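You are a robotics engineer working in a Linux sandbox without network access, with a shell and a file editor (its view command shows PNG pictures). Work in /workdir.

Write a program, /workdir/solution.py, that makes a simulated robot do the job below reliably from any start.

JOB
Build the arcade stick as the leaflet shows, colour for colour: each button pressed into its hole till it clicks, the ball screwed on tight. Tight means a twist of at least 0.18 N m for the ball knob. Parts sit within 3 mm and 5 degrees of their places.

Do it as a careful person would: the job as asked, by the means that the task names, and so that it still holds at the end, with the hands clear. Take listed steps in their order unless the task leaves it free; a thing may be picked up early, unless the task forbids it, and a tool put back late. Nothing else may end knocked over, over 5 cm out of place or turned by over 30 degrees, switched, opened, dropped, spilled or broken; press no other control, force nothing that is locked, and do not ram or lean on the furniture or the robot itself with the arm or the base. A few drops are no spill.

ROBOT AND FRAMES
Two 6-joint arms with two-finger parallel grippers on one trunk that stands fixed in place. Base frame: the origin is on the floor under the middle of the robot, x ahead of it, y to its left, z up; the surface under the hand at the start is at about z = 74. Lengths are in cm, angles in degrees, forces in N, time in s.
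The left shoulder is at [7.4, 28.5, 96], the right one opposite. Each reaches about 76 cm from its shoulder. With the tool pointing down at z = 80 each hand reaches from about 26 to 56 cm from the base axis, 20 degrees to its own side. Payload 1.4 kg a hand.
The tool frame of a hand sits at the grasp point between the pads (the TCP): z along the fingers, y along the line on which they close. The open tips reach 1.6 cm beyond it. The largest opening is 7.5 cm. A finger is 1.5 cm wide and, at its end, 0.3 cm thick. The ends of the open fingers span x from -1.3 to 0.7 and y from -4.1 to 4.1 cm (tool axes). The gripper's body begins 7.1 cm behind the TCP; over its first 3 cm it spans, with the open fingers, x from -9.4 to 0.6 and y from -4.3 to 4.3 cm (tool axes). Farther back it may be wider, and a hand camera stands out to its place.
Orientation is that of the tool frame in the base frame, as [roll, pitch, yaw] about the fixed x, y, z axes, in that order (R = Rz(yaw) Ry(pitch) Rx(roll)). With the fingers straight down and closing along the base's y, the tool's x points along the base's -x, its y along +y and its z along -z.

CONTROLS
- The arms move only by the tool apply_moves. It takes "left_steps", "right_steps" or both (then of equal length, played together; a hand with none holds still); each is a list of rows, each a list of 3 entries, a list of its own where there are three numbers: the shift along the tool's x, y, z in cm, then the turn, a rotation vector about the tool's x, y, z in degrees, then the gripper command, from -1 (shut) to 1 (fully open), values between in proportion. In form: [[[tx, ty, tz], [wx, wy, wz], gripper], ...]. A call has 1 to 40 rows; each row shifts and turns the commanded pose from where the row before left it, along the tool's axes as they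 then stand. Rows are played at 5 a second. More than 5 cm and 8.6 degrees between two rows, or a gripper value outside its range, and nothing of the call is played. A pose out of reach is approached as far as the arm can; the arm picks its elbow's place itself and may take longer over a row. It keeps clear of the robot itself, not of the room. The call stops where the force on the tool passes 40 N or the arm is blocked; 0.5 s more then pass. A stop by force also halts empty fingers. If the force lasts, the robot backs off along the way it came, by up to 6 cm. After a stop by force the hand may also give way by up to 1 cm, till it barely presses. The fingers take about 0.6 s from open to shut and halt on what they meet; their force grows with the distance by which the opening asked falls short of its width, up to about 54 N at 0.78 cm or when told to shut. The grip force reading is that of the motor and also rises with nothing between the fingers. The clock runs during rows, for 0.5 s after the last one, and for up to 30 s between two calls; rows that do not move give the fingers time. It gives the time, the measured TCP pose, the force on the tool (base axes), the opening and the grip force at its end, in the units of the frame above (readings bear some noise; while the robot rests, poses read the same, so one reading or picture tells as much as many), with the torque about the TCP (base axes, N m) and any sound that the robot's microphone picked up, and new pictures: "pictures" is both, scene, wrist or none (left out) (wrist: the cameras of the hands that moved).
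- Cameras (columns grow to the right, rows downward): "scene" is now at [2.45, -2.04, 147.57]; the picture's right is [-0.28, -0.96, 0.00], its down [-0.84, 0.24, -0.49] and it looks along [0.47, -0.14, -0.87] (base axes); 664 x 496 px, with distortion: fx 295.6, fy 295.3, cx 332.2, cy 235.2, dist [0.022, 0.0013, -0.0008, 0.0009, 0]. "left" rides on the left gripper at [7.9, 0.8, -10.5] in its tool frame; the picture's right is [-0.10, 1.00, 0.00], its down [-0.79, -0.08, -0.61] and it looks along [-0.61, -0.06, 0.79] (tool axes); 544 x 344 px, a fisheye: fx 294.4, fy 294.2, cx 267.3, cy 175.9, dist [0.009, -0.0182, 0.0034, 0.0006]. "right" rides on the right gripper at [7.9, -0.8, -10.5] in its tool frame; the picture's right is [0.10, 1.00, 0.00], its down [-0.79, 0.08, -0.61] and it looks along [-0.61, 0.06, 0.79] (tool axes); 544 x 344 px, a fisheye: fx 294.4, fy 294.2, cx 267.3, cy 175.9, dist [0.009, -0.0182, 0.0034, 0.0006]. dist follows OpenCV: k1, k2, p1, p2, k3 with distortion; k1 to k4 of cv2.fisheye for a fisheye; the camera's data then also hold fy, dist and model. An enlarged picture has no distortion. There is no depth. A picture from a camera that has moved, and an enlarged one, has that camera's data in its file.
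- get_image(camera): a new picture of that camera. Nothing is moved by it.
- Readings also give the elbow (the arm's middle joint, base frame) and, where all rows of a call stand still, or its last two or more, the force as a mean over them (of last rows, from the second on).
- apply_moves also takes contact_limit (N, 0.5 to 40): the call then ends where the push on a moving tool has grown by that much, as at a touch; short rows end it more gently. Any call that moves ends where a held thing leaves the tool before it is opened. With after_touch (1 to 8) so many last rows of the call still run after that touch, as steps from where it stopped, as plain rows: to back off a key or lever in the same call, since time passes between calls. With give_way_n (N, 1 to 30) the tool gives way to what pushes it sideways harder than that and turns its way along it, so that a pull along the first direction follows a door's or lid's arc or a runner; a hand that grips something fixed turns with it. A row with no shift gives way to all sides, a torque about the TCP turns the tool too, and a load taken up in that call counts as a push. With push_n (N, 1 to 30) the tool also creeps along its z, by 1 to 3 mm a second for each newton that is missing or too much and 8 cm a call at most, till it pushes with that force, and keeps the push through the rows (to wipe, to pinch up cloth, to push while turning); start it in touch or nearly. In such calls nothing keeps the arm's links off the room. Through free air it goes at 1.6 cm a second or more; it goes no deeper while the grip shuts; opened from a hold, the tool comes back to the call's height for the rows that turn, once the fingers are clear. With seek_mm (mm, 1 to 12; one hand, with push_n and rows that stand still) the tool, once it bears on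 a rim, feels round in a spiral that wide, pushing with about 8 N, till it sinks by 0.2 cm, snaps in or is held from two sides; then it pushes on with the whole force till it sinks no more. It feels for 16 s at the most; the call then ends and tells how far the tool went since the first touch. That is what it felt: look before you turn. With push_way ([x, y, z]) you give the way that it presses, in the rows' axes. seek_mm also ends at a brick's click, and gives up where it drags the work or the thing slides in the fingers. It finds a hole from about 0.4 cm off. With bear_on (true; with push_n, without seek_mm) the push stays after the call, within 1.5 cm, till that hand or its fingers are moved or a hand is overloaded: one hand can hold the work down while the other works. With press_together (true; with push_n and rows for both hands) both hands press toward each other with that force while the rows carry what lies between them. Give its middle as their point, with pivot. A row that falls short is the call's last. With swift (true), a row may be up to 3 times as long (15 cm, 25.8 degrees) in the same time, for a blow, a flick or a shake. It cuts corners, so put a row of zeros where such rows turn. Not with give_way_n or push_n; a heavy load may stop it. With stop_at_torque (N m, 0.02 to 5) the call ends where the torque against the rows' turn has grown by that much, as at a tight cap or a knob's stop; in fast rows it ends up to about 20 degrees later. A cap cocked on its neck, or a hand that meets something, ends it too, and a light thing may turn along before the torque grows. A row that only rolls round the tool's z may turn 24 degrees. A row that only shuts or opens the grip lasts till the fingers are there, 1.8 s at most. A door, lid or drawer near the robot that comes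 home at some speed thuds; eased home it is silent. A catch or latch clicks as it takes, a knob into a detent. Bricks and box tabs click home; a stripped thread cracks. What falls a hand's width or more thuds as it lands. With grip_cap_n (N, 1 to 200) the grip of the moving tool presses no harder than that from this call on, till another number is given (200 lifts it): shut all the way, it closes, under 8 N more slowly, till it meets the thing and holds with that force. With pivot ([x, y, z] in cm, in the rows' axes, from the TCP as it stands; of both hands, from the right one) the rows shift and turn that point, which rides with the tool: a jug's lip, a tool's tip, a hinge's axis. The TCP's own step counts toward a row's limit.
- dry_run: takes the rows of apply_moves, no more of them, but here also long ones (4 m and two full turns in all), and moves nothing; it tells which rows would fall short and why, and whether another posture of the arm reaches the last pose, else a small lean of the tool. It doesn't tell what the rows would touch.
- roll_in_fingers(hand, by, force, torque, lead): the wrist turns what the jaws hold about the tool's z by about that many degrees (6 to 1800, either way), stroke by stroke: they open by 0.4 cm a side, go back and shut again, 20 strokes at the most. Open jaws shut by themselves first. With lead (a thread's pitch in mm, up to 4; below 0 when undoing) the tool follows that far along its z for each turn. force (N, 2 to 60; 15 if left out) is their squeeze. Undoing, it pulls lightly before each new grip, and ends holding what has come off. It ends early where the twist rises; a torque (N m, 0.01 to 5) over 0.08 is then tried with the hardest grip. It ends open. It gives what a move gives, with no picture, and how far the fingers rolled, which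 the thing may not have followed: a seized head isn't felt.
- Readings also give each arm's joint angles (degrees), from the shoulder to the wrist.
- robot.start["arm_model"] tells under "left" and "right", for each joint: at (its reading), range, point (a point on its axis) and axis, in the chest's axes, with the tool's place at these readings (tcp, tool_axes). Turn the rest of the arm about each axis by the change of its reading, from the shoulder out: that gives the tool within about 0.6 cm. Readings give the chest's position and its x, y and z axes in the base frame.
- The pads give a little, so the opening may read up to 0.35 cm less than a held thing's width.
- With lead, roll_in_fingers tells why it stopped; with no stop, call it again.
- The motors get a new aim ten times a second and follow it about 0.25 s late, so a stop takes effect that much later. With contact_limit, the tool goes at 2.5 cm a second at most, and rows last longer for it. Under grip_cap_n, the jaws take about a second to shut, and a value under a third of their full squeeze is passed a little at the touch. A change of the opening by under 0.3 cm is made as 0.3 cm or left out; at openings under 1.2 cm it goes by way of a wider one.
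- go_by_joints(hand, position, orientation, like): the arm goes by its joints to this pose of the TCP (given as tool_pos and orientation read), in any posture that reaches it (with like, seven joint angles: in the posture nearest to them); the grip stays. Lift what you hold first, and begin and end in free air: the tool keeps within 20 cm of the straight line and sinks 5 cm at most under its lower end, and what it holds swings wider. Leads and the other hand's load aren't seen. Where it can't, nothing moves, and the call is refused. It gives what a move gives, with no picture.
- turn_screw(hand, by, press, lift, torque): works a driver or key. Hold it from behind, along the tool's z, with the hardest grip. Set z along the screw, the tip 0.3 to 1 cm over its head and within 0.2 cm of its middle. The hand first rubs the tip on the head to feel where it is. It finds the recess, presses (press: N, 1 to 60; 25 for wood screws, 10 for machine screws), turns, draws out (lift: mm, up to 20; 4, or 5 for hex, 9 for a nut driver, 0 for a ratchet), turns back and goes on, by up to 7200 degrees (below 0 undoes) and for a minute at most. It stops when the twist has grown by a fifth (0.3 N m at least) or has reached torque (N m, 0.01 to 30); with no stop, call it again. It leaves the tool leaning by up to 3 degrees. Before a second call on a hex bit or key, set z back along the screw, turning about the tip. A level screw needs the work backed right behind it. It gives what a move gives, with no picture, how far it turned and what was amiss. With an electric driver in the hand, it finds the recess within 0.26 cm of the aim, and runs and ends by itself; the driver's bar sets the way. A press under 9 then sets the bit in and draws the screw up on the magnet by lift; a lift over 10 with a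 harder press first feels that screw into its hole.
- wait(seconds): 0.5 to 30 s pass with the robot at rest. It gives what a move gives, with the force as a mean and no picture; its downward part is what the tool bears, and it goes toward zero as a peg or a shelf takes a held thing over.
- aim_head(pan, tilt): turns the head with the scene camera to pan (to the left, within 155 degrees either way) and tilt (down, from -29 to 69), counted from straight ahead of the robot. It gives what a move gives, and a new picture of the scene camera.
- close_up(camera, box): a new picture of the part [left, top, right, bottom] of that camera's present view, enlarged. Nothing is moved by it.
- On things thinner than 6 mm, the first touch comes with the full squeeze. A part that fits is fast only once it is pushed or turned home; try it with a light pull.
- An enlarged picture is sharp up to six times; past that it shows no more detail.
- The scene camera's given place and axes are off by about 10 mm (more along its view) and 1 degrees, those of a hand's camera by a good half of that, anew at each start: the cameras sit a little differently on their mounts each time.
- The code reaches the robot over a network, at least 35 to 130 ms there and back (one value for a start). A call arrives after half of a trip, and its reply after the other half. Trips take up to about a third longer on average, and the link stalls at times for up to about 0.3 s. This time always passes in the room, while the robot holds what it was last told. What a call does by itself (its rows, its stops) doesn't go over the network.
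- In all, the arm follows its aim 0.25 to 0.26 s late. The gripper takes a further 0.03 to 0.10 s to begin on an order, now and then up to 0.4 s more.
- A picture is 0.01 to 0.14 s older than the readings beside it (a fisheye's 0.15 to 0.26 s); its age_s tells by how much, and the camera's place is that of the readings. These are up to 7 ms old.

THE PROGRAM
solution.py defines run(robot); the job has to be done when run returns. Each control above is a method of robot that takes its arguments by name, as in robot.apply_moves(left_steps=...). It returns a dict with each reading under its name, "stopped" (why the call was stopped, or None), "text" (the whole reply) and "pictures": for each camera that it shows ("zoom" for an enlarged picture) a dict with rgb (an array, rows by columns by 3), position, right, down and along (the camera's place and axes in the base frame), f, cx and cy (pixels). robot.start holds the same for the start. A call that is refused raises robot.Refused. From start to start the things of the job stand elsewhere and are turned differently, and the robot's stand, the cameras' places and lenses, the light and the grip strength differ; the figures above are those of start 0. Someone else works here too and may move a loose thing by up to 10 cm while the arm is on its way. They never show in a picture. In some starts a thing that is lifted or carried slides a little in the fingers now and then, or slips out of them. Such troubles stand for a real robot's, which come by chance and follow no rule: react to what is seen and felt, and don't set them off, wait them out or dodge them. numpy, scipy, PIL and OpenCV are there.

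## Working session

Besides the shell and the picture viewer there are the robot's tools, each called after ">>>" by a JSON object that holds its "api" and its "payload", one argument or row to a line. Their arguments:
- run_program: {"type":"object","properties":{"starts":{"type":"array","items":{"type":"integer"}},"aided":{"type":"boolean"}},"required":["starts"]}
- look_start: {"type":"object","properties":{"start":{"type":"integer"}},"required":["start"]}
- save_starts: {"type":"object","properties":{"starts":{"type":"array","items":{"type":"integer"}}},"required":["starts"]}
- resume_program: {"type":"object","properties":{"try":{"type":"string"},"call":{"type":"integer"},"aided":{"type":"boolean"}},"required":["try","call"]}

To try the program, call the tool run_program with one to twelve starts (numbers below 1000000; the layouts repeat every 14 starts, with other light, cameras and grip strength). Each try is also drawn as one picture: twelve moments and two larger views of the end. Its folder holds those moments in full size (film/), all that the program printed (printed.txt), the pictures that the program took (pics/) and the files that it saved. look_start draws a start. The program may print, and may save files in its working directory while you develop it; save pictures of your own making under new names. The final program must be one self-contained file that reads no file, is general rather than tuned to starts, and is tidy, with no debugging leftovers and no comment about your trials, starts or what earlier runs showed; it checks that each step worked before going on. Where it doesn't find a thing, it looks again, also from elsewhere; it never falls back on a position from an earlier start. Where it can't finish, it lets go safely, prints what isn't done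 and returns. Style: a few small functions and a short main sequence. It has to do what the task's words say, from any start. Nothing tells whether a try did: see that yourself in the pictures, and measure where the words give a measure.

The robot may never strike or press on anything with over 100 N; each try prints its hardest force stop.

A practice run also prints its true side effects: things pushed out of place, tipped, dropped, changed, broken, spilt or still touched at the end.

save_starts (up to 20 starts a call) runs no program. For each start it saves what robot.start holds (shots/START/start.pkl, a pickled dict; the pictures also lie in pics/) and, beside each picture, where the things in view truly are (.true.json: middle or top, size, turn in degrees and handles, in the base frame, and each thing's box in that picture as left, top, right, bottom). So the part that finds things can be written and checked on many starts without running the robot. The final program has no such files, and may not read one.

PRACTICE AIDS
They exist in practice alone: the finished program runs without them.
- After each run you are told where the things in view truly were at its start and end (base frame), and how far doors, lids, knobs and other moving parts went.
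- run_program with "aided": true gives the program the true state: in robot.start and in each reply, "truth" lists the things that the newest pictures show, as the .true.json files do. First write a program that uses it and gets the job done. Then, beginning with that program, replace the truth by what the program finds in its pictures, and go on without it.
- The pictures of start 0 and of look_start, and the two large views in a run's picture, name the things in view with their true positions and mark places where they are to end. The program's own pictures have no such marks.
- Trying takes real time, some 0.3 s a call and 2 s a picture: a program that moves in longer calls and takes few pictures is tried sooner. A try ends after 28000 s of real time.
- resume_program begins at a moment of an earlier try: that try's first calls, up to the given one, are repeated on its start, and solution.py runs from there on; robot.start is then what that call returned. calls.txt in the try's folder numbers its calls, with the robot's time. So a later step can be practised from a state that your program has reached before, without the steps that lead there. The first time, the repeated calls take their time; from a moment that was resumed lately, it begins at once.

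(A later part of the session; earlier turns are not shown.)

>>> {"api": "run_program", "payload": {
  "starts": [93,70,71,76],
  "aided": true
}}

```text
start 93: the program ran to its end; ended at 203 s after 193 calls; force stops 0; side effects: none; picture: runs/042_start93/film.png
truly, at the start (base frame, cm): arcade stick case middle [68.2, 9.6, 79.2], turned -90.0 degrees; shaft sleeve middle [46.4, 8.6, 75.3], turned -119.0 degrees; dust washer middle [61.4, 33.6, 75.8], turned -90.0 degrees; arcade button middle [41.5, -10.4, 75.4], turned -82.0 degrees; arcade button middle [37.8, 26.2, 75.4], turned -25.0 degrees; arcade button middle [45.5, 3.9, 75.4], turned 93.0 degrees; arcade button middle [44.0, 13.5, 75.4], turned 172.0 degrees; arcade button middle [62.9, -17.3, 76.3], turned -154.0 degrees; arcade button middle [54.2, 12.7, 76.3], turned -90.0 degrees; arcade button middle [37.5, 10.6, 75.4], turned 129.0 degrees; arcade button middle [47.4, -6.6, 75.4], turned -49.0 degrees; ball knob middle [65.6, -10.2, 76.6], turned 26.0 degrees
truly, at the end (base frame, cm): arcade stick case middle [68.2, 9.6, 79.2], turned -90.0 degrees; shaft sleeve middle [68.2, 17.4, 81.2], turned -147.0 degrees; dust washer middle [68.4, 17.3, 82.2], turned -117.0 degrees; arcade button middle [41.5, -10.4, 75.4], turned -82.0 degrees; arcade button middle [37.8, 26.2, 75.4], turned -25.0 degrees; arcade button middle [45.5, 3.9, 75.4], turned 93.0 degrees; arcade button middle [44.0, 13.5, 75.4], turned 172.0 degrees; arcade button middle [62.9, -17.3, 76.3], turned -154.0 degrees; arcade button middle [54.2, 12.7, 76.3], turned -90.0 degrees; arcade button middle [37.5, 10.6, 75.4], turned 129.0 degrees; arcade button middle [47.4, -6.6, 75.4], turned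 -49.0 degrees; ball knob middle [65.6, -10.2, 76.6], turned 26.0 degrees
sleeve on
Traceback (most recent call last):
  File "solution.py", line 1552, in run
    try: main(Spy(robot))
         ~~~~^^^^^^^^^^^^
  File "solution.py", line 1569, in main
    hang(j,WASHER,'orange',2.6,np.array([.15,-.15,0]));j.slip_on(WASHER,'orange');print('washer on')
                                                       ~~~~~~~~~^^^^^^^^^^^^^^^^^
  File "solution.py", line 1412, in slip_on
    self.fitted.append(self.bring(shape, colour, STICK))
                       ~~~~~~~~~~^^^^^^^^^^^^^^^^^^^^^^
  File "solution.py", line 1480, in g
    r=f(*a,**k)
  File "solution.py", line 1398, in bring
    raise Trouble(f"the {colour} {shape.name} could not be fitted")
<run_path>.Trouble: the orange washer could not be fitted

start 70: the program ran to its end; ended at 307 s after 250 calls; force stops 0; side effects: none; picture: runs/042_start70/film.png
truly, at the start (base frame, cm): arcade stick case middle [58.0, -12.0, 79.2], turned -90.0 degrees; shaft sleeve middle [39.8, 0.3, 75.3], turned -46.0 degrees; dust washer middle [51.2, 12.0, 75.8], turned -90.0 degrees; arcade button middle [52.1, -38.9, 76.3], turned -165.0 degrees; arcade button middle [32.5, -2.1, 75.4], turned -154.0 degrees; arcade button middle [35.3, -16.0, 75.4], turned 177.0 degrees; arcade button middle [32.7, -8.4, 75.4], turned -164.0 degrees; arcade button middle [43.4, -42.2, 75.4], turned -12.0 degrees; arcade button middle [32.9, 16.4, 75.4], turned -71.0 degrees; arcade button middle [31.0, 6.2, 75.4], turned 93.0 degrees; arcade button middle [34.7, -37.7, 75.4], turned 161.0 degrees; ball knob middle [35.6, -27.7, 75.7], turned -142.0 degrees; arcade stick work board middle [57.2, -12.0, 74.8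], turned -90.0 degrees
truly, at the end (base frame, cm): arcade stick case middle [58.0, -12.0, 79.2], turned -90.0 degrees; shaft sleeve middle [58.0, -4.2, 81.2], turned -28.0 degrees; dust washer middle [57.9, -4.2, 80.0], turned -68.0 degrees; arcade button middle [52.1, -38.9, 76.3], turned -165.0 degrees; arcade button middle [32.5, -2.1, 75.4], turned -154.0 degrees; arcade button middle [35.3, -16.0, 75.4], turned 177.0 degrees; arcade button middle [32.7, -8.4, 75.4], turned -164.0 degrees; arcade button middle [43.4, -42.2, 75.4], turned -12.0 degrees; arcade button middle [32.9, 16.4, 75.4], turned -71.0 degrees; arcade button middle [31.0, 6.2, 75.4], turned 93.0 degrees; arcade button middle [34.7, -37.7, 75.4], turned 161.0 degrees; ball knob middle [35.6, -27.7, 75.7], turned -142.0 degrees; teal t-shirt middle [60.2, 32.0, 75.1], its own corners (two of the hem, then the upper outer ends) [[44.5, 27.4, 74.9], [44.5, 36.6, 75.0], [54.7, 42.0, 75.0], [54.7, 21.9, 75.0]], the middle of its top edge [41.9, 32.0, 74.2], 28% lying open
sleeve on
washer on

start 71: the program ran to its end; ended at 199 s after 199 calls; force stops 0; side effects: none; picture: runs/042_start71/film.png
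truly, at the start (base frame, cm): arcade stick case middle [58.0, -7.0, 79.2], turned -90.0 degrees; shaft sleeve middle [26.9, 2.3, 75.3], turned -164.0 degrees; dust washer middle [51.2, 17.0, 75.8], turned -90.0 degrees; arcade button middle [35.7, -29.3, 75.4], turned 176.0 degrees; arcade button middle [44.0, 15.1, 76.3], turned -90.0 degrees; arcade button middle [33.6, -11.8, 75.4], turned 115.0 degrees; arcade button middle [34.6, -3.9, 75.4], turned -37.0 degrees; arcade button middle [42.5, -26.7, 76.3], turned -148.0 degrees; arcade button middle [29.2, 15.2, 75.4], turned 95.0 degrees; arcade button middle [35.2, 4.2, 75.4], turned 62.0 degrees; arcade button middle [36.4, -21.6, 75.4], turned 81.0 degrees; ball knob middle [41.0, -39.5, 75.7], turned 51.0 degrees; arcade stick work board middle [57.2, -7.0, 74.8], turned -90.0 degrees
truly, at the end (base frame, cm): arcade stick case middle [58.0, -7.0, 79.2], turned -90.0 degrees; shaft sleeve middle [58.0, 0.8, 81.2], turned -88.0 degrees; dust washer middle [58.1, 0.7, 82.2], turned -124.0 degrees; arcade button middle [35.7, -29.3, 75.4], turned 176.0 degrees; arcade button middle [44.0, 15.1, 76.3], turned -90.0 degrees; arcade button middle [33.6, -11.8, 75.4], turned 115.0 degrees; arcade button middle [34.6, -3.9, 75.4], turned -37.0 degrees; arcade button middle [42.5, -26.7, 76.3], turned -148.0 degrees; arcade button middle [29.2, 15.2, 75.4], turned 95.0 degrees; arcade button middle [35.2, 4.2, 75.4], turned 62.0 degrees; arcade button middle [36.4, -21.6, 75.4], turned 81.0 degrees; ball knob middle [41.0, -39.5, 75.7], turned 51.0 degrees; teal t-shirt middle [60.2, 37.0, 75.1], its own corners (two of the hem, then the upper outer ends) [[44.5, 32.4, 74.9], [44.5, 41.6, 75.0], [54.7,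 47.0, 75.0], [54.7, 26.9, 75.0]], the middle of its top edge [41.9, 37.0, 74.2], 28% lying open
sleeve on
Traceback (most recent call last):
  File "solution.py", line 1552, in run
    try: main(Spy(robot))
         ~~~~^^^^^^^^^^^^
  File "solution.py", line 1569, in main
    hang(j,WASHER,'orange',2.6,np.array([.15,-.15,0]));j.slip_on(WASHER,'orange');print('washer on')
                                                       ~~~~~~~~~^^^^^^^^^^^^^^^^^
  File "solution.py", line 1412, in slip_on
    self.fitted.append(self.bring(shape, colour, STICK))
                       ~~~~~~~~~~^^^^^^^^^^^^^^^^^^^^^^
  File "solution.py", line 1480, in g
    r=f(*a,**k)
  File "solution.py", line 1398, in bring
    raise Trouble(f"the {colour} {shape.name} could not be fitted")
<run_path>.Trouble: the orange washer could not be fitted

start 76: the program ran to its end; ended at 540 s after 343 calls; force stops 0; side effects: none; picture: runs/042_start76/film.png
truly, at the start (base frame, cm): arcade stick case middle [63.0, -2.0, 79.2], turned -90.0 degrees; shaft sleeve middle [50.6, -1.4, 76.2], turned 1.0 degrees; dust washer middle [56.2, 22.0, 75.8], turned -90.0 degrees; arcade button middle [37.8, -14.7, 75.4], turned -171.0 degrees; arcade button middle [30.0, 8.1, 75.4], turned -73.0 degrees; arcade button middle [49.0, -5.1, 76.3], turned -90.0 degrees; arcade button middle [48.1, 19.5, 76.3], turned -34.0 degrees; arcade button middle [40.3, -20.5, 75.4], turned -114.0 degrees; arcade button middle [42.3, 0.8, 75.4], turned -99.0 degrees; arcade button middle [35.5, 4.8, 75.4], turned 176.0 degrees; arcade button middle [49.3, -26.8, 76.3], turned -166.0 degrees; ball knob middle [56.4, -26.8, 76.6], turned 156.0 degrees; arcade stick work board middle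 [62.2, -2.0, 74.8], turned -90.0 degrees
truly, at the end (base frame, cm): arcade stick case middle [63.1, -2.0, 79.2], turned -90.0 degrees; shaft sleeve middle [63.0, 5.8, 81.2], turned 15.0 degrees; dust washer middle [56.3, 22.0, 75.8], turned -90.0 degrees; arcade button middle [37.8, -14.7, 75.4], turned -171.0 degrees; arcade button middle [30.0, 8.1, 75.4], turned -73.0 degrees; arcade button middle [49.0, -5.2, 76.3], turned -90.0 degrees; arcade button middle [48.2, 19.5, 76.3], turned -34.0 degrees; arcade button middle [40.3, -20.5, 75.4], turned -114.0 degrees; arcade button middle [42.3, 0.8, 75.4], turned -99.0 degrees; arcade button middle [35.5, 4.8, 75.4], turned 176.0 degrees; arcade button middle [49.3, -26.8, 76.3], turned -166.0 degrees; ball knob middle [56.4, -26.8, 76.6], turned 156.0 degrees; arcade stick work board middle [62.2, -2.0, 74.8], turned -90.0 degrees; arcade stick leaflet middle [90.3, 0.9, 87.3], turned -91.0 degrees; teal t-shirt middle [65.2, 42.0, 75.1], its own corners (two of the hem, then the upper outer ends) [[49.5, 37.4, 74.9], [49.5, 46.6, 75.0], [59.7, 52.0, 75.0], [59.7, 31.9, 75.0]], the middle of its top edge [46.9, 42.0, 74.2], 28% lying open
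Traceback (most recent call last):
  File "solution.py", line 1552, in run
    try: main(Spy(robot))
         ~~~~^^^^^^^^^^^^
  File "solution.py", line 1568, in main
    hang(j,SLEEVE,'blue',2.7,np.array([.1,.05,0]));j.slip_on(SLEEVE,'blue');print('sleeve on')
                                                   ~~~~~~~~~^^^^^^^^^^^^^^^
  File "solution.py", line 1412, in slip_on
    self.fitted.append(self.bring(shape, colour, STICK))
                       ~~~~~~~~~~^^^^^^^^^^^^^^^^^^^^^^
  File "solution.py", line 1480, in g
    r=f(*a,**k)
  File "solution.py", line 1398, in bring
    raise Trouble(f"the {colour} {shape.name} could not be fitted")
<run_path>.Trouble: the blue sleeve could not be fitted
```

```bash
cd /workdir/runs; for s in 93 70 71 76; do echo "#### $s"; awk '/HUNG/{f=1} f' 042_start$s/dbg.txt | grep -v "survey\|find_case\|inspect.*none\|offset\|find_panel" | cut -c1-210 | head -34; done
```

```text
#### 93
HUNG
== blue sleeve [0.  7.8 0. ] call 83 t 106.5 wall 162
    k10 seated blue sleeve OK 0.79 0.96 [0.   7.8  1.31] d [0.   0.   0.11] tilt 1.3 (array([0.1, 7.8, 1.2]), 0, -146.0)
>>> sleeve on
    k11 caught orange washer none 0.37 0.00 [0.38 7.44 2.77] d [ 0.38 -0.36  0.21] tilt 44.7 (array([-6.8, 24. , -4.2]), 0, -90.0)
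    k12 inspect orange washer OK 0.88 1.00 [-6.87 23.99 -4.04] d [0.39 0.26 0.95] tilt 0.1 (array([-6.8, 24. , -4.2]), 0, -90.0)
  plan left lean 40 from [-6.75 24.05 -4.3 ] to None
    k13 find_part orange washer OK 0.98 0.88 [-7.02 24.07 -4.11] d [-0.27  0.02  0.08] tilt 0.3 (array([-6.8, 24. , -4.2]), 0, -90.0)
    k14 find_part orange washer OK 0.99 0.41 [-6.8  24.05 -4.21] d [-0.04 -0.   -0.02] tilt 0.1 (array([-6.8, 24. , -4.2]), 0, -90.0)
    feel 0.08 4 foot [ 0.05 -0.03  0.17] | 0.7(0.8) 0.2(2.1) 0.1(1.5)
    picked tool [-7.47 23.99 -3.18] dq [-0.21  0.65  0.03 -0.21  0.38 -0.04] F [-0.7, 0.1, 1.2] w 3.66 22.1
    k16 find_hold orange washer OK 0.99 0.64 [0.15 7.91 6.54] d [-0.01  0.02  0.08] tilt 1.6 (array([0.2, 7.9, 6.4]), 2, -105.0)
    k18 find_hold orange washer OK 0.99 0.94 [-0.22  7.91  4.05] d [ 0. -0. -0.] tilt 0.6 (array([-0.1,  7.9,  3.9]), 1, -105.0)
    feel -0.03 15 foot [ 0.15 -0.    0.19] | 2.4(2.7) 2.0(0.8,0.5:2) 1.2(4.3,1:2) 1.4(2.1,0.5:1) 1.7(2.7) 1.0(0.8,0.5:0) 0.8(0.3) 0.8(0.6) 0.8(0.7) 0.2(1.9,0.5:2) 0.3(0.4) 0.2(0.1) 0.2(0.4) -0.0(0.6,0.5:3)
HUNG
== orange washer [0.  7.8 0. ] call 132 t 163.2 wall 261
    k19 seated orange washer none 0.24 0.10 [-0.01  7.83 -0.01] d [-0.01  0.03 -0.12] tilt 1.3 (array([0.2, 7.7, 2.2]), 48, -117.0)
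    k20 caught orange washer OK 0.81 0.88 [-0.13  7.61  2.58] d [-0.13 -0.19  0.02] tilt 47.3 (array([0.2, 7.7, 2.2]), 48, -117.0)
>>> Setback: no hand can bring the orange washer to its place.
    k21 seated orange washer none 0.30 0.08 [-0.01  7.85 -0.02] d [-0.01  0.05 -0.13] tilt 1.0 (array([0.2, 7.7, 2.2]), 48, -117.0)
    k22 caught orange washer OK 0.81 0.88 [-0.12  7.61  2.57] d [-0.12 -0.19  0.01] tilt 47.3 (array([0.2, 7.7, 2.2]), 48, -117.0)
>>> Setback: no hand can bring the orange washer to its place.
    k23 seated orange washer none 0.25 0.11 [-0.    7.81 -0.02] d [-0.    0.01 -0.13] tilt 1.6 (array([0.2, 7.7, 2.2]), 48, -117.0)
    k24 caught orange washer OK 0.81 0.89 [-0.12  7.61  2.57] d [-0.12 -0.19  0.01] tilt 47.3 (array([0.2, 7.7, 2.2]), 48, -117.0)
>>> Setback: no hand can bring the orange washer to its place.
    k25 seated orange washer none 0.28 0.11 [-0.01  7.84 -0.  ] d [-0.01  0.04 -0.11] tilt 2.2 (array([0.2, 7.7, 2.2]), 48, -117.0)
    k26 caught orange washer OK 0.80 0.88 [-0.12  7.62  2.57] d [-0.12 -0.18  0.01] tilt 47.3 (array([0.2, 7.7, 2.2]), 48, -117.0)
>>> Setback: no hand can bring the orange washer to its place.
    k27 seated orange washer none 0.25 0.08 [-0.01  7.85 -0.02] d [-0.01  0.05 -0.13] tilt 1.6 (array([0.2, 7.7, 2.2]), 48, -117.0)
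    k28 caught orange washer OK 0.80 0.88 [-0.1   7.62  2.55] d [-0.1  -0.18 -0.01] tilt 47.3 (array([0.2, 7.7, 2.2]), 48, -117.0)
>>> Setback: no hand can bring the orange washer to its place.
    k29 seated orange washer none 0.26 0.11 [-0.01  7.83  0.  ] d [-0.01  0.03 -0.11] tilt 2.3 (array([0.2, 7.7, 2.2]), 48, -117.0)
    k30 caught orange washer OK 0.81 0.89 [-0.12  7.61  2.57] d [-0.12 -0.19  0.01] tilt 47.3 (array([0.2, 7.7, 2.2]), 48, -117.0)
>>> Setback: no hand can bring the orange washer to its place.
#### 70
HUNG
== blue sleeve [0.  7.8 0. ] call 98 t 120.5 wall 176
    k10 seated blue sleeve OK 0.87 0.81 [0.01 7.81 1.23] d [0.01 0.01 0.03] tilt 1.2 (array([0. , 7.8, 1.2]), 0, -24.0)
>>> sleeve on
    k11 caught orange washer none 0.33 0.02 [0.25 7.2  2.79] d [ 0.25 -0.6   0.23] tilt 44.3 (array([-6.8, 24. , -4.2]), 0, -90.0)
    k12 inspect orange washer OK 0.76 1.00 [-6.78 24.04 -4.19] d [0.38 0.09 0.8 ] tilt 0.3 (array([-6.8, 24. , -4.2]), 0, -90.0)
  plan right lean 36 from [-6.78 24.04 -4.3 ] to None
    k13 find_part orange washer OK 0.97 1.00 [-6.76 24.27 -3.95] d [0.02 0.23 0.24] tilt 0.4 (array([-6.8, 24. , -4.2]), 0, -90.0)
    k14 find_part orange washer OK 0.99 0.99 [-6.81 24.08 -4.17] d [-0.03  0.04  0.02] tilt 0.5 (array([-6.8, 24. , -4.2]), 0, -90.0)
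    feel 0.0 5 foot [0.   0.09 0.04] | 0.6(1.5) 0.5(0.4) 0.3(0.7) 0.0(0.5)
    picked tool [-7.01 23.93 -3.18] dq [0.05 0.48 0.21 0.08 0.11 0.15] F [-3.6, -3.2, 1.4] w 3.66 21.0
    k16 find_hold orange washer OK 0.98 0.90 [-0.57  8.03  5.69] d [-0.39 -0.17  0.04] tilt 3.1 (array([-0.6,  8. ,  5.6]), 3, -111.0)
    k18 find_hold orange washer OK 0.99 0.84 [-0.05  7.9   4.6 ] d [ 0.01  0.   -0.01] tilt 0.8 (array([0. , 7.9, 4.5]), 1, -112.0)
    feel -0.09 12 foot [-0.08 -0.15 -0.05] | 1.9(3.0) 1.8(3.1) 1.6(2.8) 1.3(0.4) 1.1(0.4) 1.1(0.7) 1.0(0.8) 0.8(0.6) 0.7(0.4) 0.7(0.5) -0.1(2.8,0.5:-0)
HUNG
== orange washer [0.  7.8 0. ] call 145 t 176.2 wall 263
    k19 seated orange washer none 0.27 0.24 [-0.    7.82  0.09] d [-0.    0.02 -0.02] tilt 3.7 (array([0.1, 7.7, 2.2]), 46, -113.0)
    k20 caught orange washer OK 0.85 0.91 [0.07 7.68 2.33] d [ 0.07 -0.12 -0.23] tilt 46.3 (array([0.1, 7.7, 2.2]), 46, -113.0)
  plan right lean 44 from [0.03 7.75 2.25] to None
    k21 find_part orange washer OK 0.86 0.86 [0.15 7.91 2.49] d [0.08 0.22 0.16] tilt 46.5 (array([0.1, 7.7, 2.2]), 46, -113.0)
    k22 find_part orange washer OK 0.84 0.83 [-0.02  7.66  2.27] d [-0.09 -0.03 -0.06] tilt 46.3 (array([0.1, 7.7, 2.2]), 46, -113.0)
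    feel -0.1 5 foot [-0.11  0.02 -0.1 ] | 0.6(0.8) 0.4(0.7) 0.1(0.9) -0.1(1.0)
    picked tool [-0.34  7.39  2.75] dq [-0.02  0.42  0.01  0.62  0.03  0.06] F [-5.9, -0.8, 0.4] w 3.37 21.3
    k24 find_hold orange washer none 0.39 0.65 [0.31 7.83 6.5 ] d [ 0.17 -0.1   0.02] tilt 13.3 (array([-0.1,  7.8,  7.1]), 21, -89.0)
    feel 0.93 20 foot [0.11 0.19 1.01] | 2.5(0.9) 2.1(0.9) 2.0(0.7) 1.9(1.5) 1.9(2.1) 1.8(3.3) 1.2(2.5) 1.2(2.3) 1.2(1.9) 1.1(1.9) 1.0(1.7,0.5:1) 1.1(1.7) 1.0(1.7,0.5:1) 1.0(1.5) 1.0(1.4,0.5:0) 1.0(1.3,1:1) 0.9
>>> Setback: the orange washer is not properly in the fingers.
    k25 seated orange washer none 0.28 0.27 [-0.    7.81 -0.02] d [-0.    0.01 -0.13] tilt 2.3 (array([0.1, 7.9, 2.2]), 45, -100.0)
    k26 caught orange washer OK 0.78 0.92 [0.01 7.96 2.34] d [ 0.01  0.16 -0.22] tilt 45.3 (array([0.1, 7.9, 2.2]), 45, -100.0)
  plan left lean 44 from [-0.03  7.9   2.26] to None
    k27 find_part orange washer OK 0.92 0.86 [-0.1   7.89  2.34] d [-0.11 -0.07  0.  ] tilt 45.3 (array([0.1, 7.9, 2.2]), 45, -100.0)
    k28 find_part orange washer OK 0.81 0.42 [-0.04  7.95  2.35] d [-0.05 -0.02  0.01] tilt 45.3 (array([0.1, 7.9, 2.2]), 45, -100.0)
    feel 0.05 4 foot [0.01 0.   0.11] | 0.7(0.1) 0.4(0.2) 0.1(0.4)
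    picked tool [0.05 9.07 2.51] dq [-0.17  0.57  0.02 -0.32 -0.3  -0.13] F [-12.6, 4.6, 3.5] w 3.6 20.7
    k30 find_hold orange washer OK 0.97 0.96 [0.16 7.82 5.95] d [ 0.05 -0.04  0.26] tilt 0.6 (array([0.2, 7.7, 5.8]), 1, -68.0)
#### 71
HUNG
== blue sleeve [0.  7.8 0. ] call 96 t 112.8 wall 166
    k10 seated blue sleeve OK 0.83 0.89 [0.01 7.84 1.28] d [0.01 0.04 0.08] tilt 1.0 (array([0. , 7.8, 1.2]), 0, -87.0)
>>> sleeve on
    k11 caught orange washer none 0.29 0.00 [0.34 7.82 2.9 ] d [0.34 0.02 0.34] tilt 44.8 (array([-6.8, 24. , -4.2]), 0, -90.0)
    k12 inspect orange washer OK 0.76 1.00 [-6.75 24.04 -4.21] d [0.42 0.16 0.78] tilt 0.3 (array([-6.8, 24. , -4.2]), 0, -90.0)
  plan left lean 32 from [-6.76 24.04 -4.3 ] to None
    k13 find_part orange washer OK 0.99 0.99 [-6.86 24.11 -4.01] d [-0.11  0.07  0.18] tilt 0.3 (array([-6.8, 24. , -4.2]), 0, -90.0)
    k14 find_part orange washer OK 0.99 0.97 [-6.77 24.   -4.2 ] d [-0.01 -0.04 -0.01] tilt 0.3 (array([-6.8, 24. , -4.2]), 0, -90.0)
    feel -0.13 5 foot [-0.18 -0.   -0.13] | 0.7(0.1) 0.4(0.9) 0.1(1.5) -0.1(1.8)
    picked tool [-7.54 24.17 -3.36] dq [-0.28  0.65  0.29 -0.37  0.13 -0.38] F [-0.1, 0.2, 3.3] w 3.66 20.4
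    k16 find_hold orange washer OK 0.99 0.99 [0.39 7.98 6.52] d [ 0.01  0.01 -0.02] tilt 0.7 (array([0.4, 7.9, 6.4]), 1, -112.0)
    k18 find_hold orange washer OK 0.99 0.98 [-0.07  7.83  4.59] d [-0.  0. -0.] tilt 0.0 (array([-0.1,  7.8,  4.5]), 0, -112.0)
    feel 0.02 7 foot [ 0.1  -0.16 -0.01] | 1.8(2.9) 1.3(2.6) 1.1(1.8) 0.8(1.6) 0.2(0.8) 0.0(0.4)
HUNG
== orange washer [0.  7.8 0. ] call 138 t 161.9 wall 244
    k19 seated orange washer none 0.25 0.27 [-0.    7.83  0.03] d [-0.    0.03 -0.08] tilt 3.7 (array([0.1, 7.7, 2.2]), 46, -124.0)
    k20 caught orange washer OK 0.85 0.91 [0.01 7.64 2.37] d [ 0.01 -0.16 -0.19] tilt 45.9 (array([0.1, 7.7, 2.2]), 46, -124.0)
>>> Setback: no hand can bring the orange washer to its place.
    k21 seated orange washer none 0.26 0.24 [-0.    7.84 -0.02] d [-0.    0.04 -0.13] tilt 1.5 (array([0.1, 7.7, 2.2]), 46, -124.0)
    k22 caught orange washer OK 0.85 0.90 [0.02 7.64 2.36] d [ 0.02 -0.16 -0.2 ] tilt 45.9 (array([0.1, 7.7, 2.2]), 46, -124.0)
>>> Setback: no hand can bring the orange washer to its place.
    k23 seated orange washer none 0.24 0.25 [0.   7.84 0.01] d [ 0.    0.04 -0.1 ] tilt 2.2 (array([0.1, 7.7, 2.2]), 46, -124.0)
    k24 caught orange washer OK 0.84 0.91 [0.03 7.64 2.35] d [ 0.03 -0.16 -0.21] tilt 45.9 (array([0.1, 7.7, 2.2]), 46, -124.0)
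>>> Setback: no hand can bring the orange washer to its place.
    k25 seated orange washer none 0.25 0.26 [-0.    7.84  0.03] d [-0.    0.04 -0.08] tilt 3.0 (array([0.1, 7.7, 2.2]), 46, -124.0)
    k26 caught orange washer OK 0.85 0.91 [0.01 7.64 2.36] d [ 0.01 -0.16 -0.2 ] tilt 45.9 (array([0.1, 7.7, 2.2]), 46, -124.0)
>>> Setback: no hand can bring the orange washer to its place.
    k27 seated orange washer none 0.26 0.25 [-0.    7.84 -0.01] d [-0.    0.04 -0.12] tilt 1.0 (array([0.1, 7.7, 2.2]), 46, -124.0)
    k28 caught orange washer OK 0.85 0.91 [0.01 7.64 2.37] d [ 0.01 -0.16 -0.19] tilt 45.9 (array([0.1, 7.7, 2.2]), 46, -124.0)
>>> Setback: no hand can bring the orange washer to its place.
    k29 seated orange washer none 0.23 0.25 [-0.    7.83 -0.  ] d [-0.    0.03 -0.11] tilt 2.0 (array([0.1, 7.7, 2.2]), 46, -124.0)
    k30 caught orange washer OK 0.84 0.91 [0.02 7.64 2.36] d [ 0.02 -0.16 -0.2 ] tilt 45.9 (array([0.1, 7.7, 2.2]), 46, -124.0)
>>> Setback: no hand can bring the orange washer to its place.
#### 76
HUNG
== blue sleeve [0.  7.8 0. ] call 89 t 107.2 wall 171
    k10 seated blue sleeve none 0.22 0.25 [0.   7.78 1.32] d [ 0.   -0.02  0.12] tilt 1.6 (array([4.1, 6.5, 0.6]), 90, 66.0)
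    k11 caught blue sleeve none 0.32 0.34 [-0.27  7.3   3.42] d [-0.27 -0.5  -0.33] tilt 43.1 (array([4.1, 6.5, 0.6]), 90, 66.0)
    k13 inspect blue sleeve OK 0.79 0.96 [3.83 6.52 0.87] d [ 0.71 -0.15 -0.43] tilt 89.9 (array([4.1, 6.5, 0.6]), 90, 66.0)
  plan left lean 32 from [5.17 5.99 0.7 ] to (array([-20.,  24.,  -6.]), array([0., 0., 1.]))
    k14 find_part blue sleeve OK 0.68 0.43 [4.1  6.56 0.71] d [0.11 0.03 0.01] tilt 90.0 (array([4.1, 6.5, 0.6]), 90, 66.0)
>>> Setback: the left hand did not get to its place.
    k15 seated blue sleeve none 0.24 0.23 [0.   7.78 1.13] d [ 0.   -0.02 -0.07] tilt 0.9 (array([4.1, 6.5, 0.6]), 90, 66.0)
    k16 caught blue sleeve none 0.36 0.29 [-0.26  7.37  3.57] d [-0.26 -0.43 -0.18] tilt 49.7 (array([4.1, 6.5, 0.6]), 90, 66.0)
    k18 inspect blue sleeve OK 0.81 0.92 [3.89 6.52 0.81] d [ 0.77 -0.15 -0.49] tilt 89.9 (array([4.1, 6.5, 0.6]), 90, 66.0)
  plan left lean 32 from [5.17 5.99 0.7 ] to (array([-20.,  24.,  -6.]), array([0., 0., 1.]))
    k19 find_part blue sleeve OK 0.75 0.44 [4.13 6.6  0.72] d [0.15 0.07 0.02] tilt 90.1 (array([4.1, 6.5, 0.6]), 90, 66.0)
      settle 14 [ 0.    0.01 -0.34]
    k20 find_part blue sleeve OK 0.86 0.57 [4.18 6.29 0.43] d [ 0.2  -0.23 -0.27] tilt 89.7 (array([4.1, 6.5, 0.5]), 90, 66.0)
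    picked tool [3.08 7.11 1.48] dq [-0.61  5.62  1.56 -9.44 -0.37 -0.58] F [-16.9, 9.1, 19.9] w 1.33 24.3
    feel 1.88 10 foot [0.55 0.04 2.17] | 2.3(1.7) 2.2(1.3) 1.9(0.7) 1.9(0.8) 1.9(1.8) 1.9(1.9) 1.9(2.2,0.5:-1) 1.9(2.8,1:-0) 1.9(2.3,1.5:-0)
    k21 seated blue sleeve none 0.23 0.28 [-0.    7.88  1.52] d [-0.    0.08  0.32] tilt 2.8 
    k22 caught blue sleeve none 0.28 0.00 [0.21 8.12 4.14] d [0.21 0.32 0.39] tilt 42.0 
    k24 inspect blue sleeve OK 0.94 0.97 [-19.14  23.53  -4.74] d [-0.1  -0.13 -0.04] tilt 0.3 
>>> Setback: no hand can bring the blue sleeve to its place.
    k26 seated blue sleeve none 0.20 0.24 [-0.    7.86  1.35] d [-0.    0.06  0.15] tilt 1.9 
    k27 caught blue sleeve none 0.27 0.00 [0.34 7.5  3.89] d [ 0.34 -0.3   0.14] tilt 49.1 
    k29 inspect blue sleeve OK 0.96 0.97 [-19.13  23.53  -4.76] d [-0.09 -0.13 -0.06] tilt 0.3 
>>> Setback: no hand can bring the blue sleeve to its place.
    k31 seated blue sleeve none 0.25 0.24 [-0.01  7.86  1.26] d [-0.01  0.06  0.06] tilt 2.7 
    k32 caught blue sleeve none 0.30 0.00 [0.29 7.49 3.95] d [ 0.29 -0.31  0.2 ] tilt 48.4 
    k34 inspect blue sleeve OK 0.97 0.97 [-19.14  23.53  -4.74] d [-0.1  -0.13 -0.04] tilt 0.3 
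>>> Setback: no hand can bring the blue sleeve to its place.
    k36 seated blue sleeve none 0.21 0.23 [0.   7.78 1.12] d [ 0.   -0.02 -0.08] tilt 0.6 
    k37 caught blue sleeve none 0.25 0.00 [0.19 8.12 4.16] d [0.19 0.32 0.41] tilt 41.2 
    k39 inspect blue sleeve OK 0.95 0.97 [-19.14  23.53  -4.74] d [-0.1  -0.13 -0.04] tilt 0.3 
>>> Setback: no hand can bring the blue sleeve to its place.
    k41 seated blue sleeve none 0.21 0.23 [0.   7.81 1.33] d [0.   0.01 0.13] tilt 3.6 
```

```bash
cd /workdir/runs; awk '/HUNG/{f=1} f' 042_start76/dbg.txt | grep -v "find_case\|inspect.*none\|offset\|find_panel\|seated.*none\|caught.*none" | cut -c1-230 | sed -n '1,200p' | awk 'NR<24 || NR>60' | head -70; head -5 042_start76/dbg.txt
```

```text
HUNG
== blue sleeve [0.  7.8 0. ] call 89 t 107.2 wall 171
    survey b(-7,-25)10.3 b(3,7)7.8 y(-33,10)3.7 r(-21,3)3.6 r(-25,-12)3.3 y(-14,-24)3.3 w(6,41)3.0 w(6,48)2.9 w(10,43)2.6 g(-14,-3)2.5 w(-27,7)2.3 g(-23,-18)2.1 w(-14,22)2.1 o(-7,24)1.2 o(-25,-13)0.9 o(-22,-19)0.8 o(-20,3)0.8 o(-1
    k13 inspect blue sleeve OK 0.79 0.96 [3.83 6.52 0.87] d [ 0.71 -0.15 -0.43] tilt 89.9 (array([4.1, 6.5, 0.6]), 90, 66.0)
  plan left lean 32 from [5.17 5.99 0.7 ] to (array([-20.,  24.,  -6.]), array([0., 0., 1.]))
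    k14 find_part blue sleeve OK 0.68 0.43 [4.1  6.56 0.71] d [0.11 0.03 0.01] tilt 90.0 (array([4.1, 6.5, 0.6]), 90, 66.0)
>>> Setback: the left hand did not get to its place.
    survey b(-7,-25)10.3 b(3,7)7.7 y(-33,10)3.7 r(-21,3)3.6 y(-14,-24)3.2 r(-25,-12)3.2 w(6,41)3.0 w(6,48)2.9 w(10,44)2.6 g(-14,-3)2.5 w(-27,7)2.3 g(-23,-18)2.2 w(-14,22)2.2 o(-7,24)1.2 o(-25,-13)0.9 o(-20,3)0.8 o(-22,-19)0.8 o(-1
    k18 inspect blue sleeve OK 0.81 0.92 [3.89 6.52 0.81] d [ 0.77 -0.15 -0.49] tilt 89.9 (array([4.1, 6.5, 0.6]), 90, 66.0)
  plan left lean 32 from [5.17 5.99 0.7 ] to (array([-20.,  24.,  -6.]), array([0., 0., 1.]))
    k19 find_part blue sleeve OK 0.75 0.44 [4.13 6.6  0.72] d [0.15 0.07 0.02] tilt 90.1 (array([4.1, 6.5, 0.6]), 90, 66.0)
      settle 14 [ 0.    0.01 -0.34]
    k20 find_part blue sleeve OK 0.86 0.57 [4.18 6.29 0.43] d [ 0.2  -0.23 -0.27] tilt 89.7 (array([4.1, 6.5, 0.5]), 90, 66.0)
    picked tool [3.08 7.11 1.48] dq [-0.61  5.62  1.56 -9.44 -0.37 -0.58] F [-16.9, 9.1, 19.9] w 1.33 24.3
    feel 1.88 10 foot [0.55 0.04 2.17] | 2.3(1.7) 2.2(1.3) 1.9(0.7) 1.9(0.8) 1.9(1.8) 1.9(1.9) 1.9(2.2,0.5:-1) 1.9(2.8,1:-0) 1.9(2.3,1.5:-0)
    survey b(-7,-25)10.4 b(-19,24)5.3 y(-33,10)3.7 r(-21,3)3.6 y(-14,-24)3.3 r(-25,-12)3.3 w(6,41)3.0 w(6,48)2.9 w(9,43)2.6 g(-14,-3)2.6 w(-27,7)2.3 w(-14,22)2.2 g(-23,-18)2.1 b(-1,8)1.4 o(-7,24)1.2 o(-25,-13)0.9 o(-20,3)0.8 o(-13
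    k24 inspect blue sleeve OK 0.94 0.97 [-19.14  23.53  -4.74] d [-0.1  -0.13 -0.04] tilt 0.3 
>>> Setback: no hand can bring the blue sleeve to its place.
    survey b(-7,-25)10.4 b(-19,24)5.3 y(-33,10)3.7 r(-21,3)3.6 y(-14,-24)3.3 r(-25,-12)3.2 w(6,41)3.0 w(6,48)2.9 g(-14,-3)2.6 w(9,43)2.6 w(-27,7)2.3 w(-14,22)2.2 g(-23,-18)2.1 o(-7,24)1.2 b(-1,8)1.1 o(-25,-13)0.9 o(-20,3)0.8 o(-22
    k29 inspect blue sleeve OK 0.96 0.97 [-19.13  23.53  -4.76] d [-0.09 -0.13 -0.06] tilt 0.3 
>>> Setback: no hand can bring the blue sleeve to its place.
    survey b(-7,-25)10.4 b(-19,24)5.3 y(-33,10)3.7 r(-21,3)3.6 y(-14,-24)3.3 r(-25,-12)3.2 w(6,41)3.0 w(6,48)2.9 g(-14,-3)2.6 w(9,43)2.6 w(-27,7)2.3 w(-14,22)2.2 g(-23,-18)2.2 o(-7,24)1.2 b(-1,8)1.2 o(-25,-13)0.9 o(-20,3)0.8 o(-22
    k34 inspect blue sleeve OK 0.97 0.97 [-19.14  23.53  -4.74] d [-0.1  -0.13 -0.04] tilt 0.3 
    survey b(-7,-25)10.4 b(-19,24)5.3 y(-33,10)3.7 r(-21,3)3.6 y(-14,-24)3.3 r(-25,-12)3.3 w(6,41)3.0 w(6,48)2.9 g(-14,-3)2.6 w(9,43)2.6 w(-27,7)2.3 w(-14,22)2.2 g(-23,-18)2.1 o(-7,24)1.2 b(-1,8)0.9 o(-25,-13)0.9 o(-20,3)0.8 o(-22
    k99 inspect blue sleeve OK 0.95 0.97 [-19.14  23.53  -4.75] d [-0.1  -0.13 -0.05] tilt 0.3 
  plan right lean 44 from [-19.16  23.51  -6.  ] to (array([-13.3,   6. ,  -5.1]), array([0., 0., 1.]))
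    k100 find_part blue sleeve OK 0.99 0.95 [-19.21  23.7   -4.5 ] d [-0.05  0.19  0.2 ] tilt 0.7 
    k101 find_part blue sleeve OK 0.85 0.86 [-19.07  23.69  -4.73] d [ 0.09  0.17 -0.03] tilt 0.2 
    picked tool [-19.69  23.03  -3.71] dq [ 0.08  0.96 -1.1   0.85  0.06  0.27] F [-2.8, -4.7, 1.4] w 1.33 23.9
    feel 1.32 12 foot [0.21 0.12 1.43] | 2.5(0.4) 2.2(0.4) 2.0(0.6) 1.9(1.0) 1.5(0.7) 1.4(0.8) 1.4(1.4) 1.4(1.5) 1.4(1.5,0.5:2) 1.4(1.6,1:3) 1.3(1.8,1.5:4)
    survey b(-7,-25)10.4 b(-14,6)4.7 y(-33,10)3.7 r(-21,3)3.6 y(-14,-24)3.3 r(-25,-12)3.2 w(6,41)3.0 w(6,48)2.9 w(9,43)2.6 g(-14,-3)2.5 w(-27,7)2.3 w(-14,22)2.2 g(-23,-18)2.2 o(-7,24)1.2 o(-25,-13)0.9 o(-20,3)0.8 o(-22,-19)0.8 o(-
    k105 inspect blue sleeve OK 0.86 0.98 [-13.38   5.77  -3.88] d [ 0.21 -0.24 -0.08] tilt 0.1 (array([-13.5,   5.8,  -3.8]), 180, -29.0)
  plan left lean 40 from [-13.43   5.77  -5.1 ] to None
    k106 find_part blue sleeve none 0.13 0.00 [-14.79   5.51  -4.85] d [-1.36 -0.25 -1.05] tilt 0.5 (array([-12.7,  15. ,  -3.8]), 180, 17.0)
>>> Setback: the blue sleeve is not where it was.
    survey b(-7,-25)10.4 b(-13,15)5.4 y(-33,10)3.7 r(-21,3)3.6 y(-14,-24)3.3 r(-25,-12)3.2 w(6,41)3.0 w(6,48)2.9 g(-14,-3)2.6 w(9,43)2.6 w(-27,7)2.3 w(-14,22)2.2 g(-23,-18)2.1 o(-7,24)1.2 o(-25,-13)0.9 o(-20,3)0.8 o(-22,-19)0.8 o(
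    k110 inspect blue sleeve OK 0.91 0.97 [-12.59  15.06  -3.95] d [ 0.11 -0.16 -0.15] tilt 0.1 (array([-12.7,  15. ,  -3.8]), 180, 17.0)
  plan left lean 40 from [-12.68  15.03  -5.1 ] to None
    k111 find_part blue sleeve OK 0.97 0.99 [-12.79  15.12  -3.78] d [-0.11  0.09  0.02] tilt 0.4 (array([-12.7,  15. ,  -3.8]), 180, 17.0)
    k112 find_part blue sleeve OK 0.98 0.99 [-12.69  15.07  -3.78] d [-0.    0.04  0.02] tilt 0.0 (array([-12.7,  15. ,  -3.8]), 180, 17.0)
    picked tool [-13.49  15.33  -2.77] dq [-0.06  0.73 -0.2  -0.22  0.1  -0.08] F [-0.6, 0.2, 0.9] w 1.29 26.0
    k114 find_hold blue sleeve OK 0.99 0.83 [0.05 7.79 7.66] d [ 0.09 -0.07  0.21] tilt 0.7 (array([0. , 7.8, 7.6]), 179, 16.0)
    k116 find_hold blue sleeve OK 0.97 0.82 [-0.09  7.81  5.62] d [ 0. -0. -0.] tilt 0.5 (array([-0.1,  7.8,  5.5]), 179, 16.0)
    feel 0.09 16 foot [ 0.03 -0.01 -0.07] | 3.0(0.7) 2.7(0.7) 2.6(1.9) 2.6(3.3) 2.3(2.3) 1.4(1.4) 1.3(0.9) 1.2(1.0) 1.2(0.4) 0.9(0.4) 0.9(0.3) 0.8(0.3) 0.5(0.4,0.5:2) 0.3(0.4) 0.1(0.3)
>>> Traceback (most recent call last):
  File "solution.py", line 1552, in run
    try: main(Spy(robot))
         ~~~~^^^^^^^^^^^^
  File "solution.py", line 1568, in main
    hang(j,SLEEVE,'blue',2.7,np.array([.1,.05,0]));j.slip_on(SLEEVE,'blue');print('sleeve on')
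                                                   ~~~~~~~~~^^^^^^^^^^^^^^^
  File "solution.py", line 1412, in slip_on
    self.fitted.append(self.bring(shape, colour, STICK))
                       ~~~~~~~~~~^^^^^^^^^^^^^^^^^^^^^^
  File "solution.py", line 1480, in g
    r=f(*a,**k)
  File "solution.py", line 1398, in bring
    raise Trouble(f"the {colour} {shape.name} could not be fitted")
<run_path>.Trouble: the blue sleeve could not be fitted

end call 343 t 539.8 wall 1127
    k0 find_case marks 580 cam z 70.8 [-0.89  0.11  1.28  0.85  0.37  0.33]
leaflet ['red', 'yellow', 'green', 'white', 'green', 'red', 'white', 'yellow'] case [64.9  -2.94 78.73]
  left 5 [-0.29  0.19  0.26 -0.16  0.92 -2.85]
  right 5 [-0.31  0.04 -0.17  1.49  0.73 -3.69]
    k0 find_case marks 580 cam z 70.8 [ 0.    0.    0.01 -0.    0.04 -0.  ]
```

```bash
cd /workdir/dev; cat tp.py
```

```text
from core import *
from lay import layout
import pickle,sys,time,glob,re
np.set_printoptions(precision=1,suppress=True,linewidth=200)
class R: pass
ERR={}
for f in glob.glob('/workdir/runs/02[5-9]_start*/dbg.txt'):
    s=int(re.search(r'start(\d+)',f)[1])%14
    for m in re.finditer(r'^  (left|right) \d \[(.*?)\]',open(f).read(),re.M): ERR[s,m[1]]=np.array(m[2].split(),float)
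def setup(s,seed=None):
    r=R();r.start=pickle.load(open(f'/workdir/shots/{s}/start.pkl','rb'))
    L=layout(s);c=[t for t in L if 'case' in t['name']][0]
    case=pose(np.r_[c['centre'][:2],80],turn(UP*(c['yaw']+90)));tc=inv(case)
    arms=[Arm(r,x) for x in('left','right')]
    for a in arms:
        a.base=tc@a.shoulder
        a.errors[:6]=ERR.get((s,a.side),0)
    parts=[]
    for t in L:
        sh={'button':BUTTON,'sleeve':SLEEVE,'washer':WASHER,'knob':BALL}.get(t['name'].split()[-1])
        if sh:
            spot=apply(tc,np.r_[t['centre'][:2],t['foot_top_z'][0]])
            if t['tilt']>10: spot[2]=floor_z(spot)
            parts.append(Part(sh,'x',sh.resting(spot,(t['yaw']+90)) if t['tilt']>10 else pose(spot)))
    return arms,parts
def post(p): return (*p.middle[:2],1.9,p.middle[2]+1.6)
def seated(h): return [(*h[:2],1.6,.25),(*h[:2],1.2,.75)]
if __name__=='__main__':
  for s in map(int,sys.argv[1:]):
    arms,parts=setup(s);done=[];out=[];t0=time.time();rng=np.random.default_rng(s)
    B=[p for p in parts if p.shape is BUTTON];rng.shuffle(B)
    for p,seat in list(zip(B,HOLES))+[([q for q in parts if q.shape is sh][0],STICK) for sh in (SLEEVE,WASHER,BALL)]:
        o=p.shape.name[:2]+':'
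        for leg in range(5):
            posts=FIXTURES+[post(q) for q in parts]+done
            try: arm,hold,T,stop,_=plan(arms,[p],seat,posts,0)
            except Trouble as e: o+='FAIL';break
            z=inv(hold)[:3,2];lean=round(np.degrees(np.arctan2(z[0],-z[2])))
            if stop is None:
                T=best_spin(arm,pose(seat+UP*LEVELS[p.shape][1]),hold,2*p.shape.radius+SEAT_ROOM,posts)
                c=awkwardness(arm,(T@inv(hold))[None],2*p.shape.radius+SEAT_ROOM,posts)[0]
                o+=f'{arm.side[0]}{lean}[{c:.0f}]';break
            p.T=stop;o+=f'{arm.side[0]}{lean}({p.middle[0]:.0f},{p.middle[1]:.0f}{"L" if stop[2,2]<.5 else ""})'
        out.append(o);parts.remove(p)
        if p.shape is BUTTON: done+=seated(seat)
    a,t=widest_stroke(arms,FIXTURES+done)
    print(s,[round(ERR.get((s,x),[0]*4)[3]) for x in('left','right')],f'{time.time()-t0:.0f}s',*out,a.side[0],len(t),flush=True)
```

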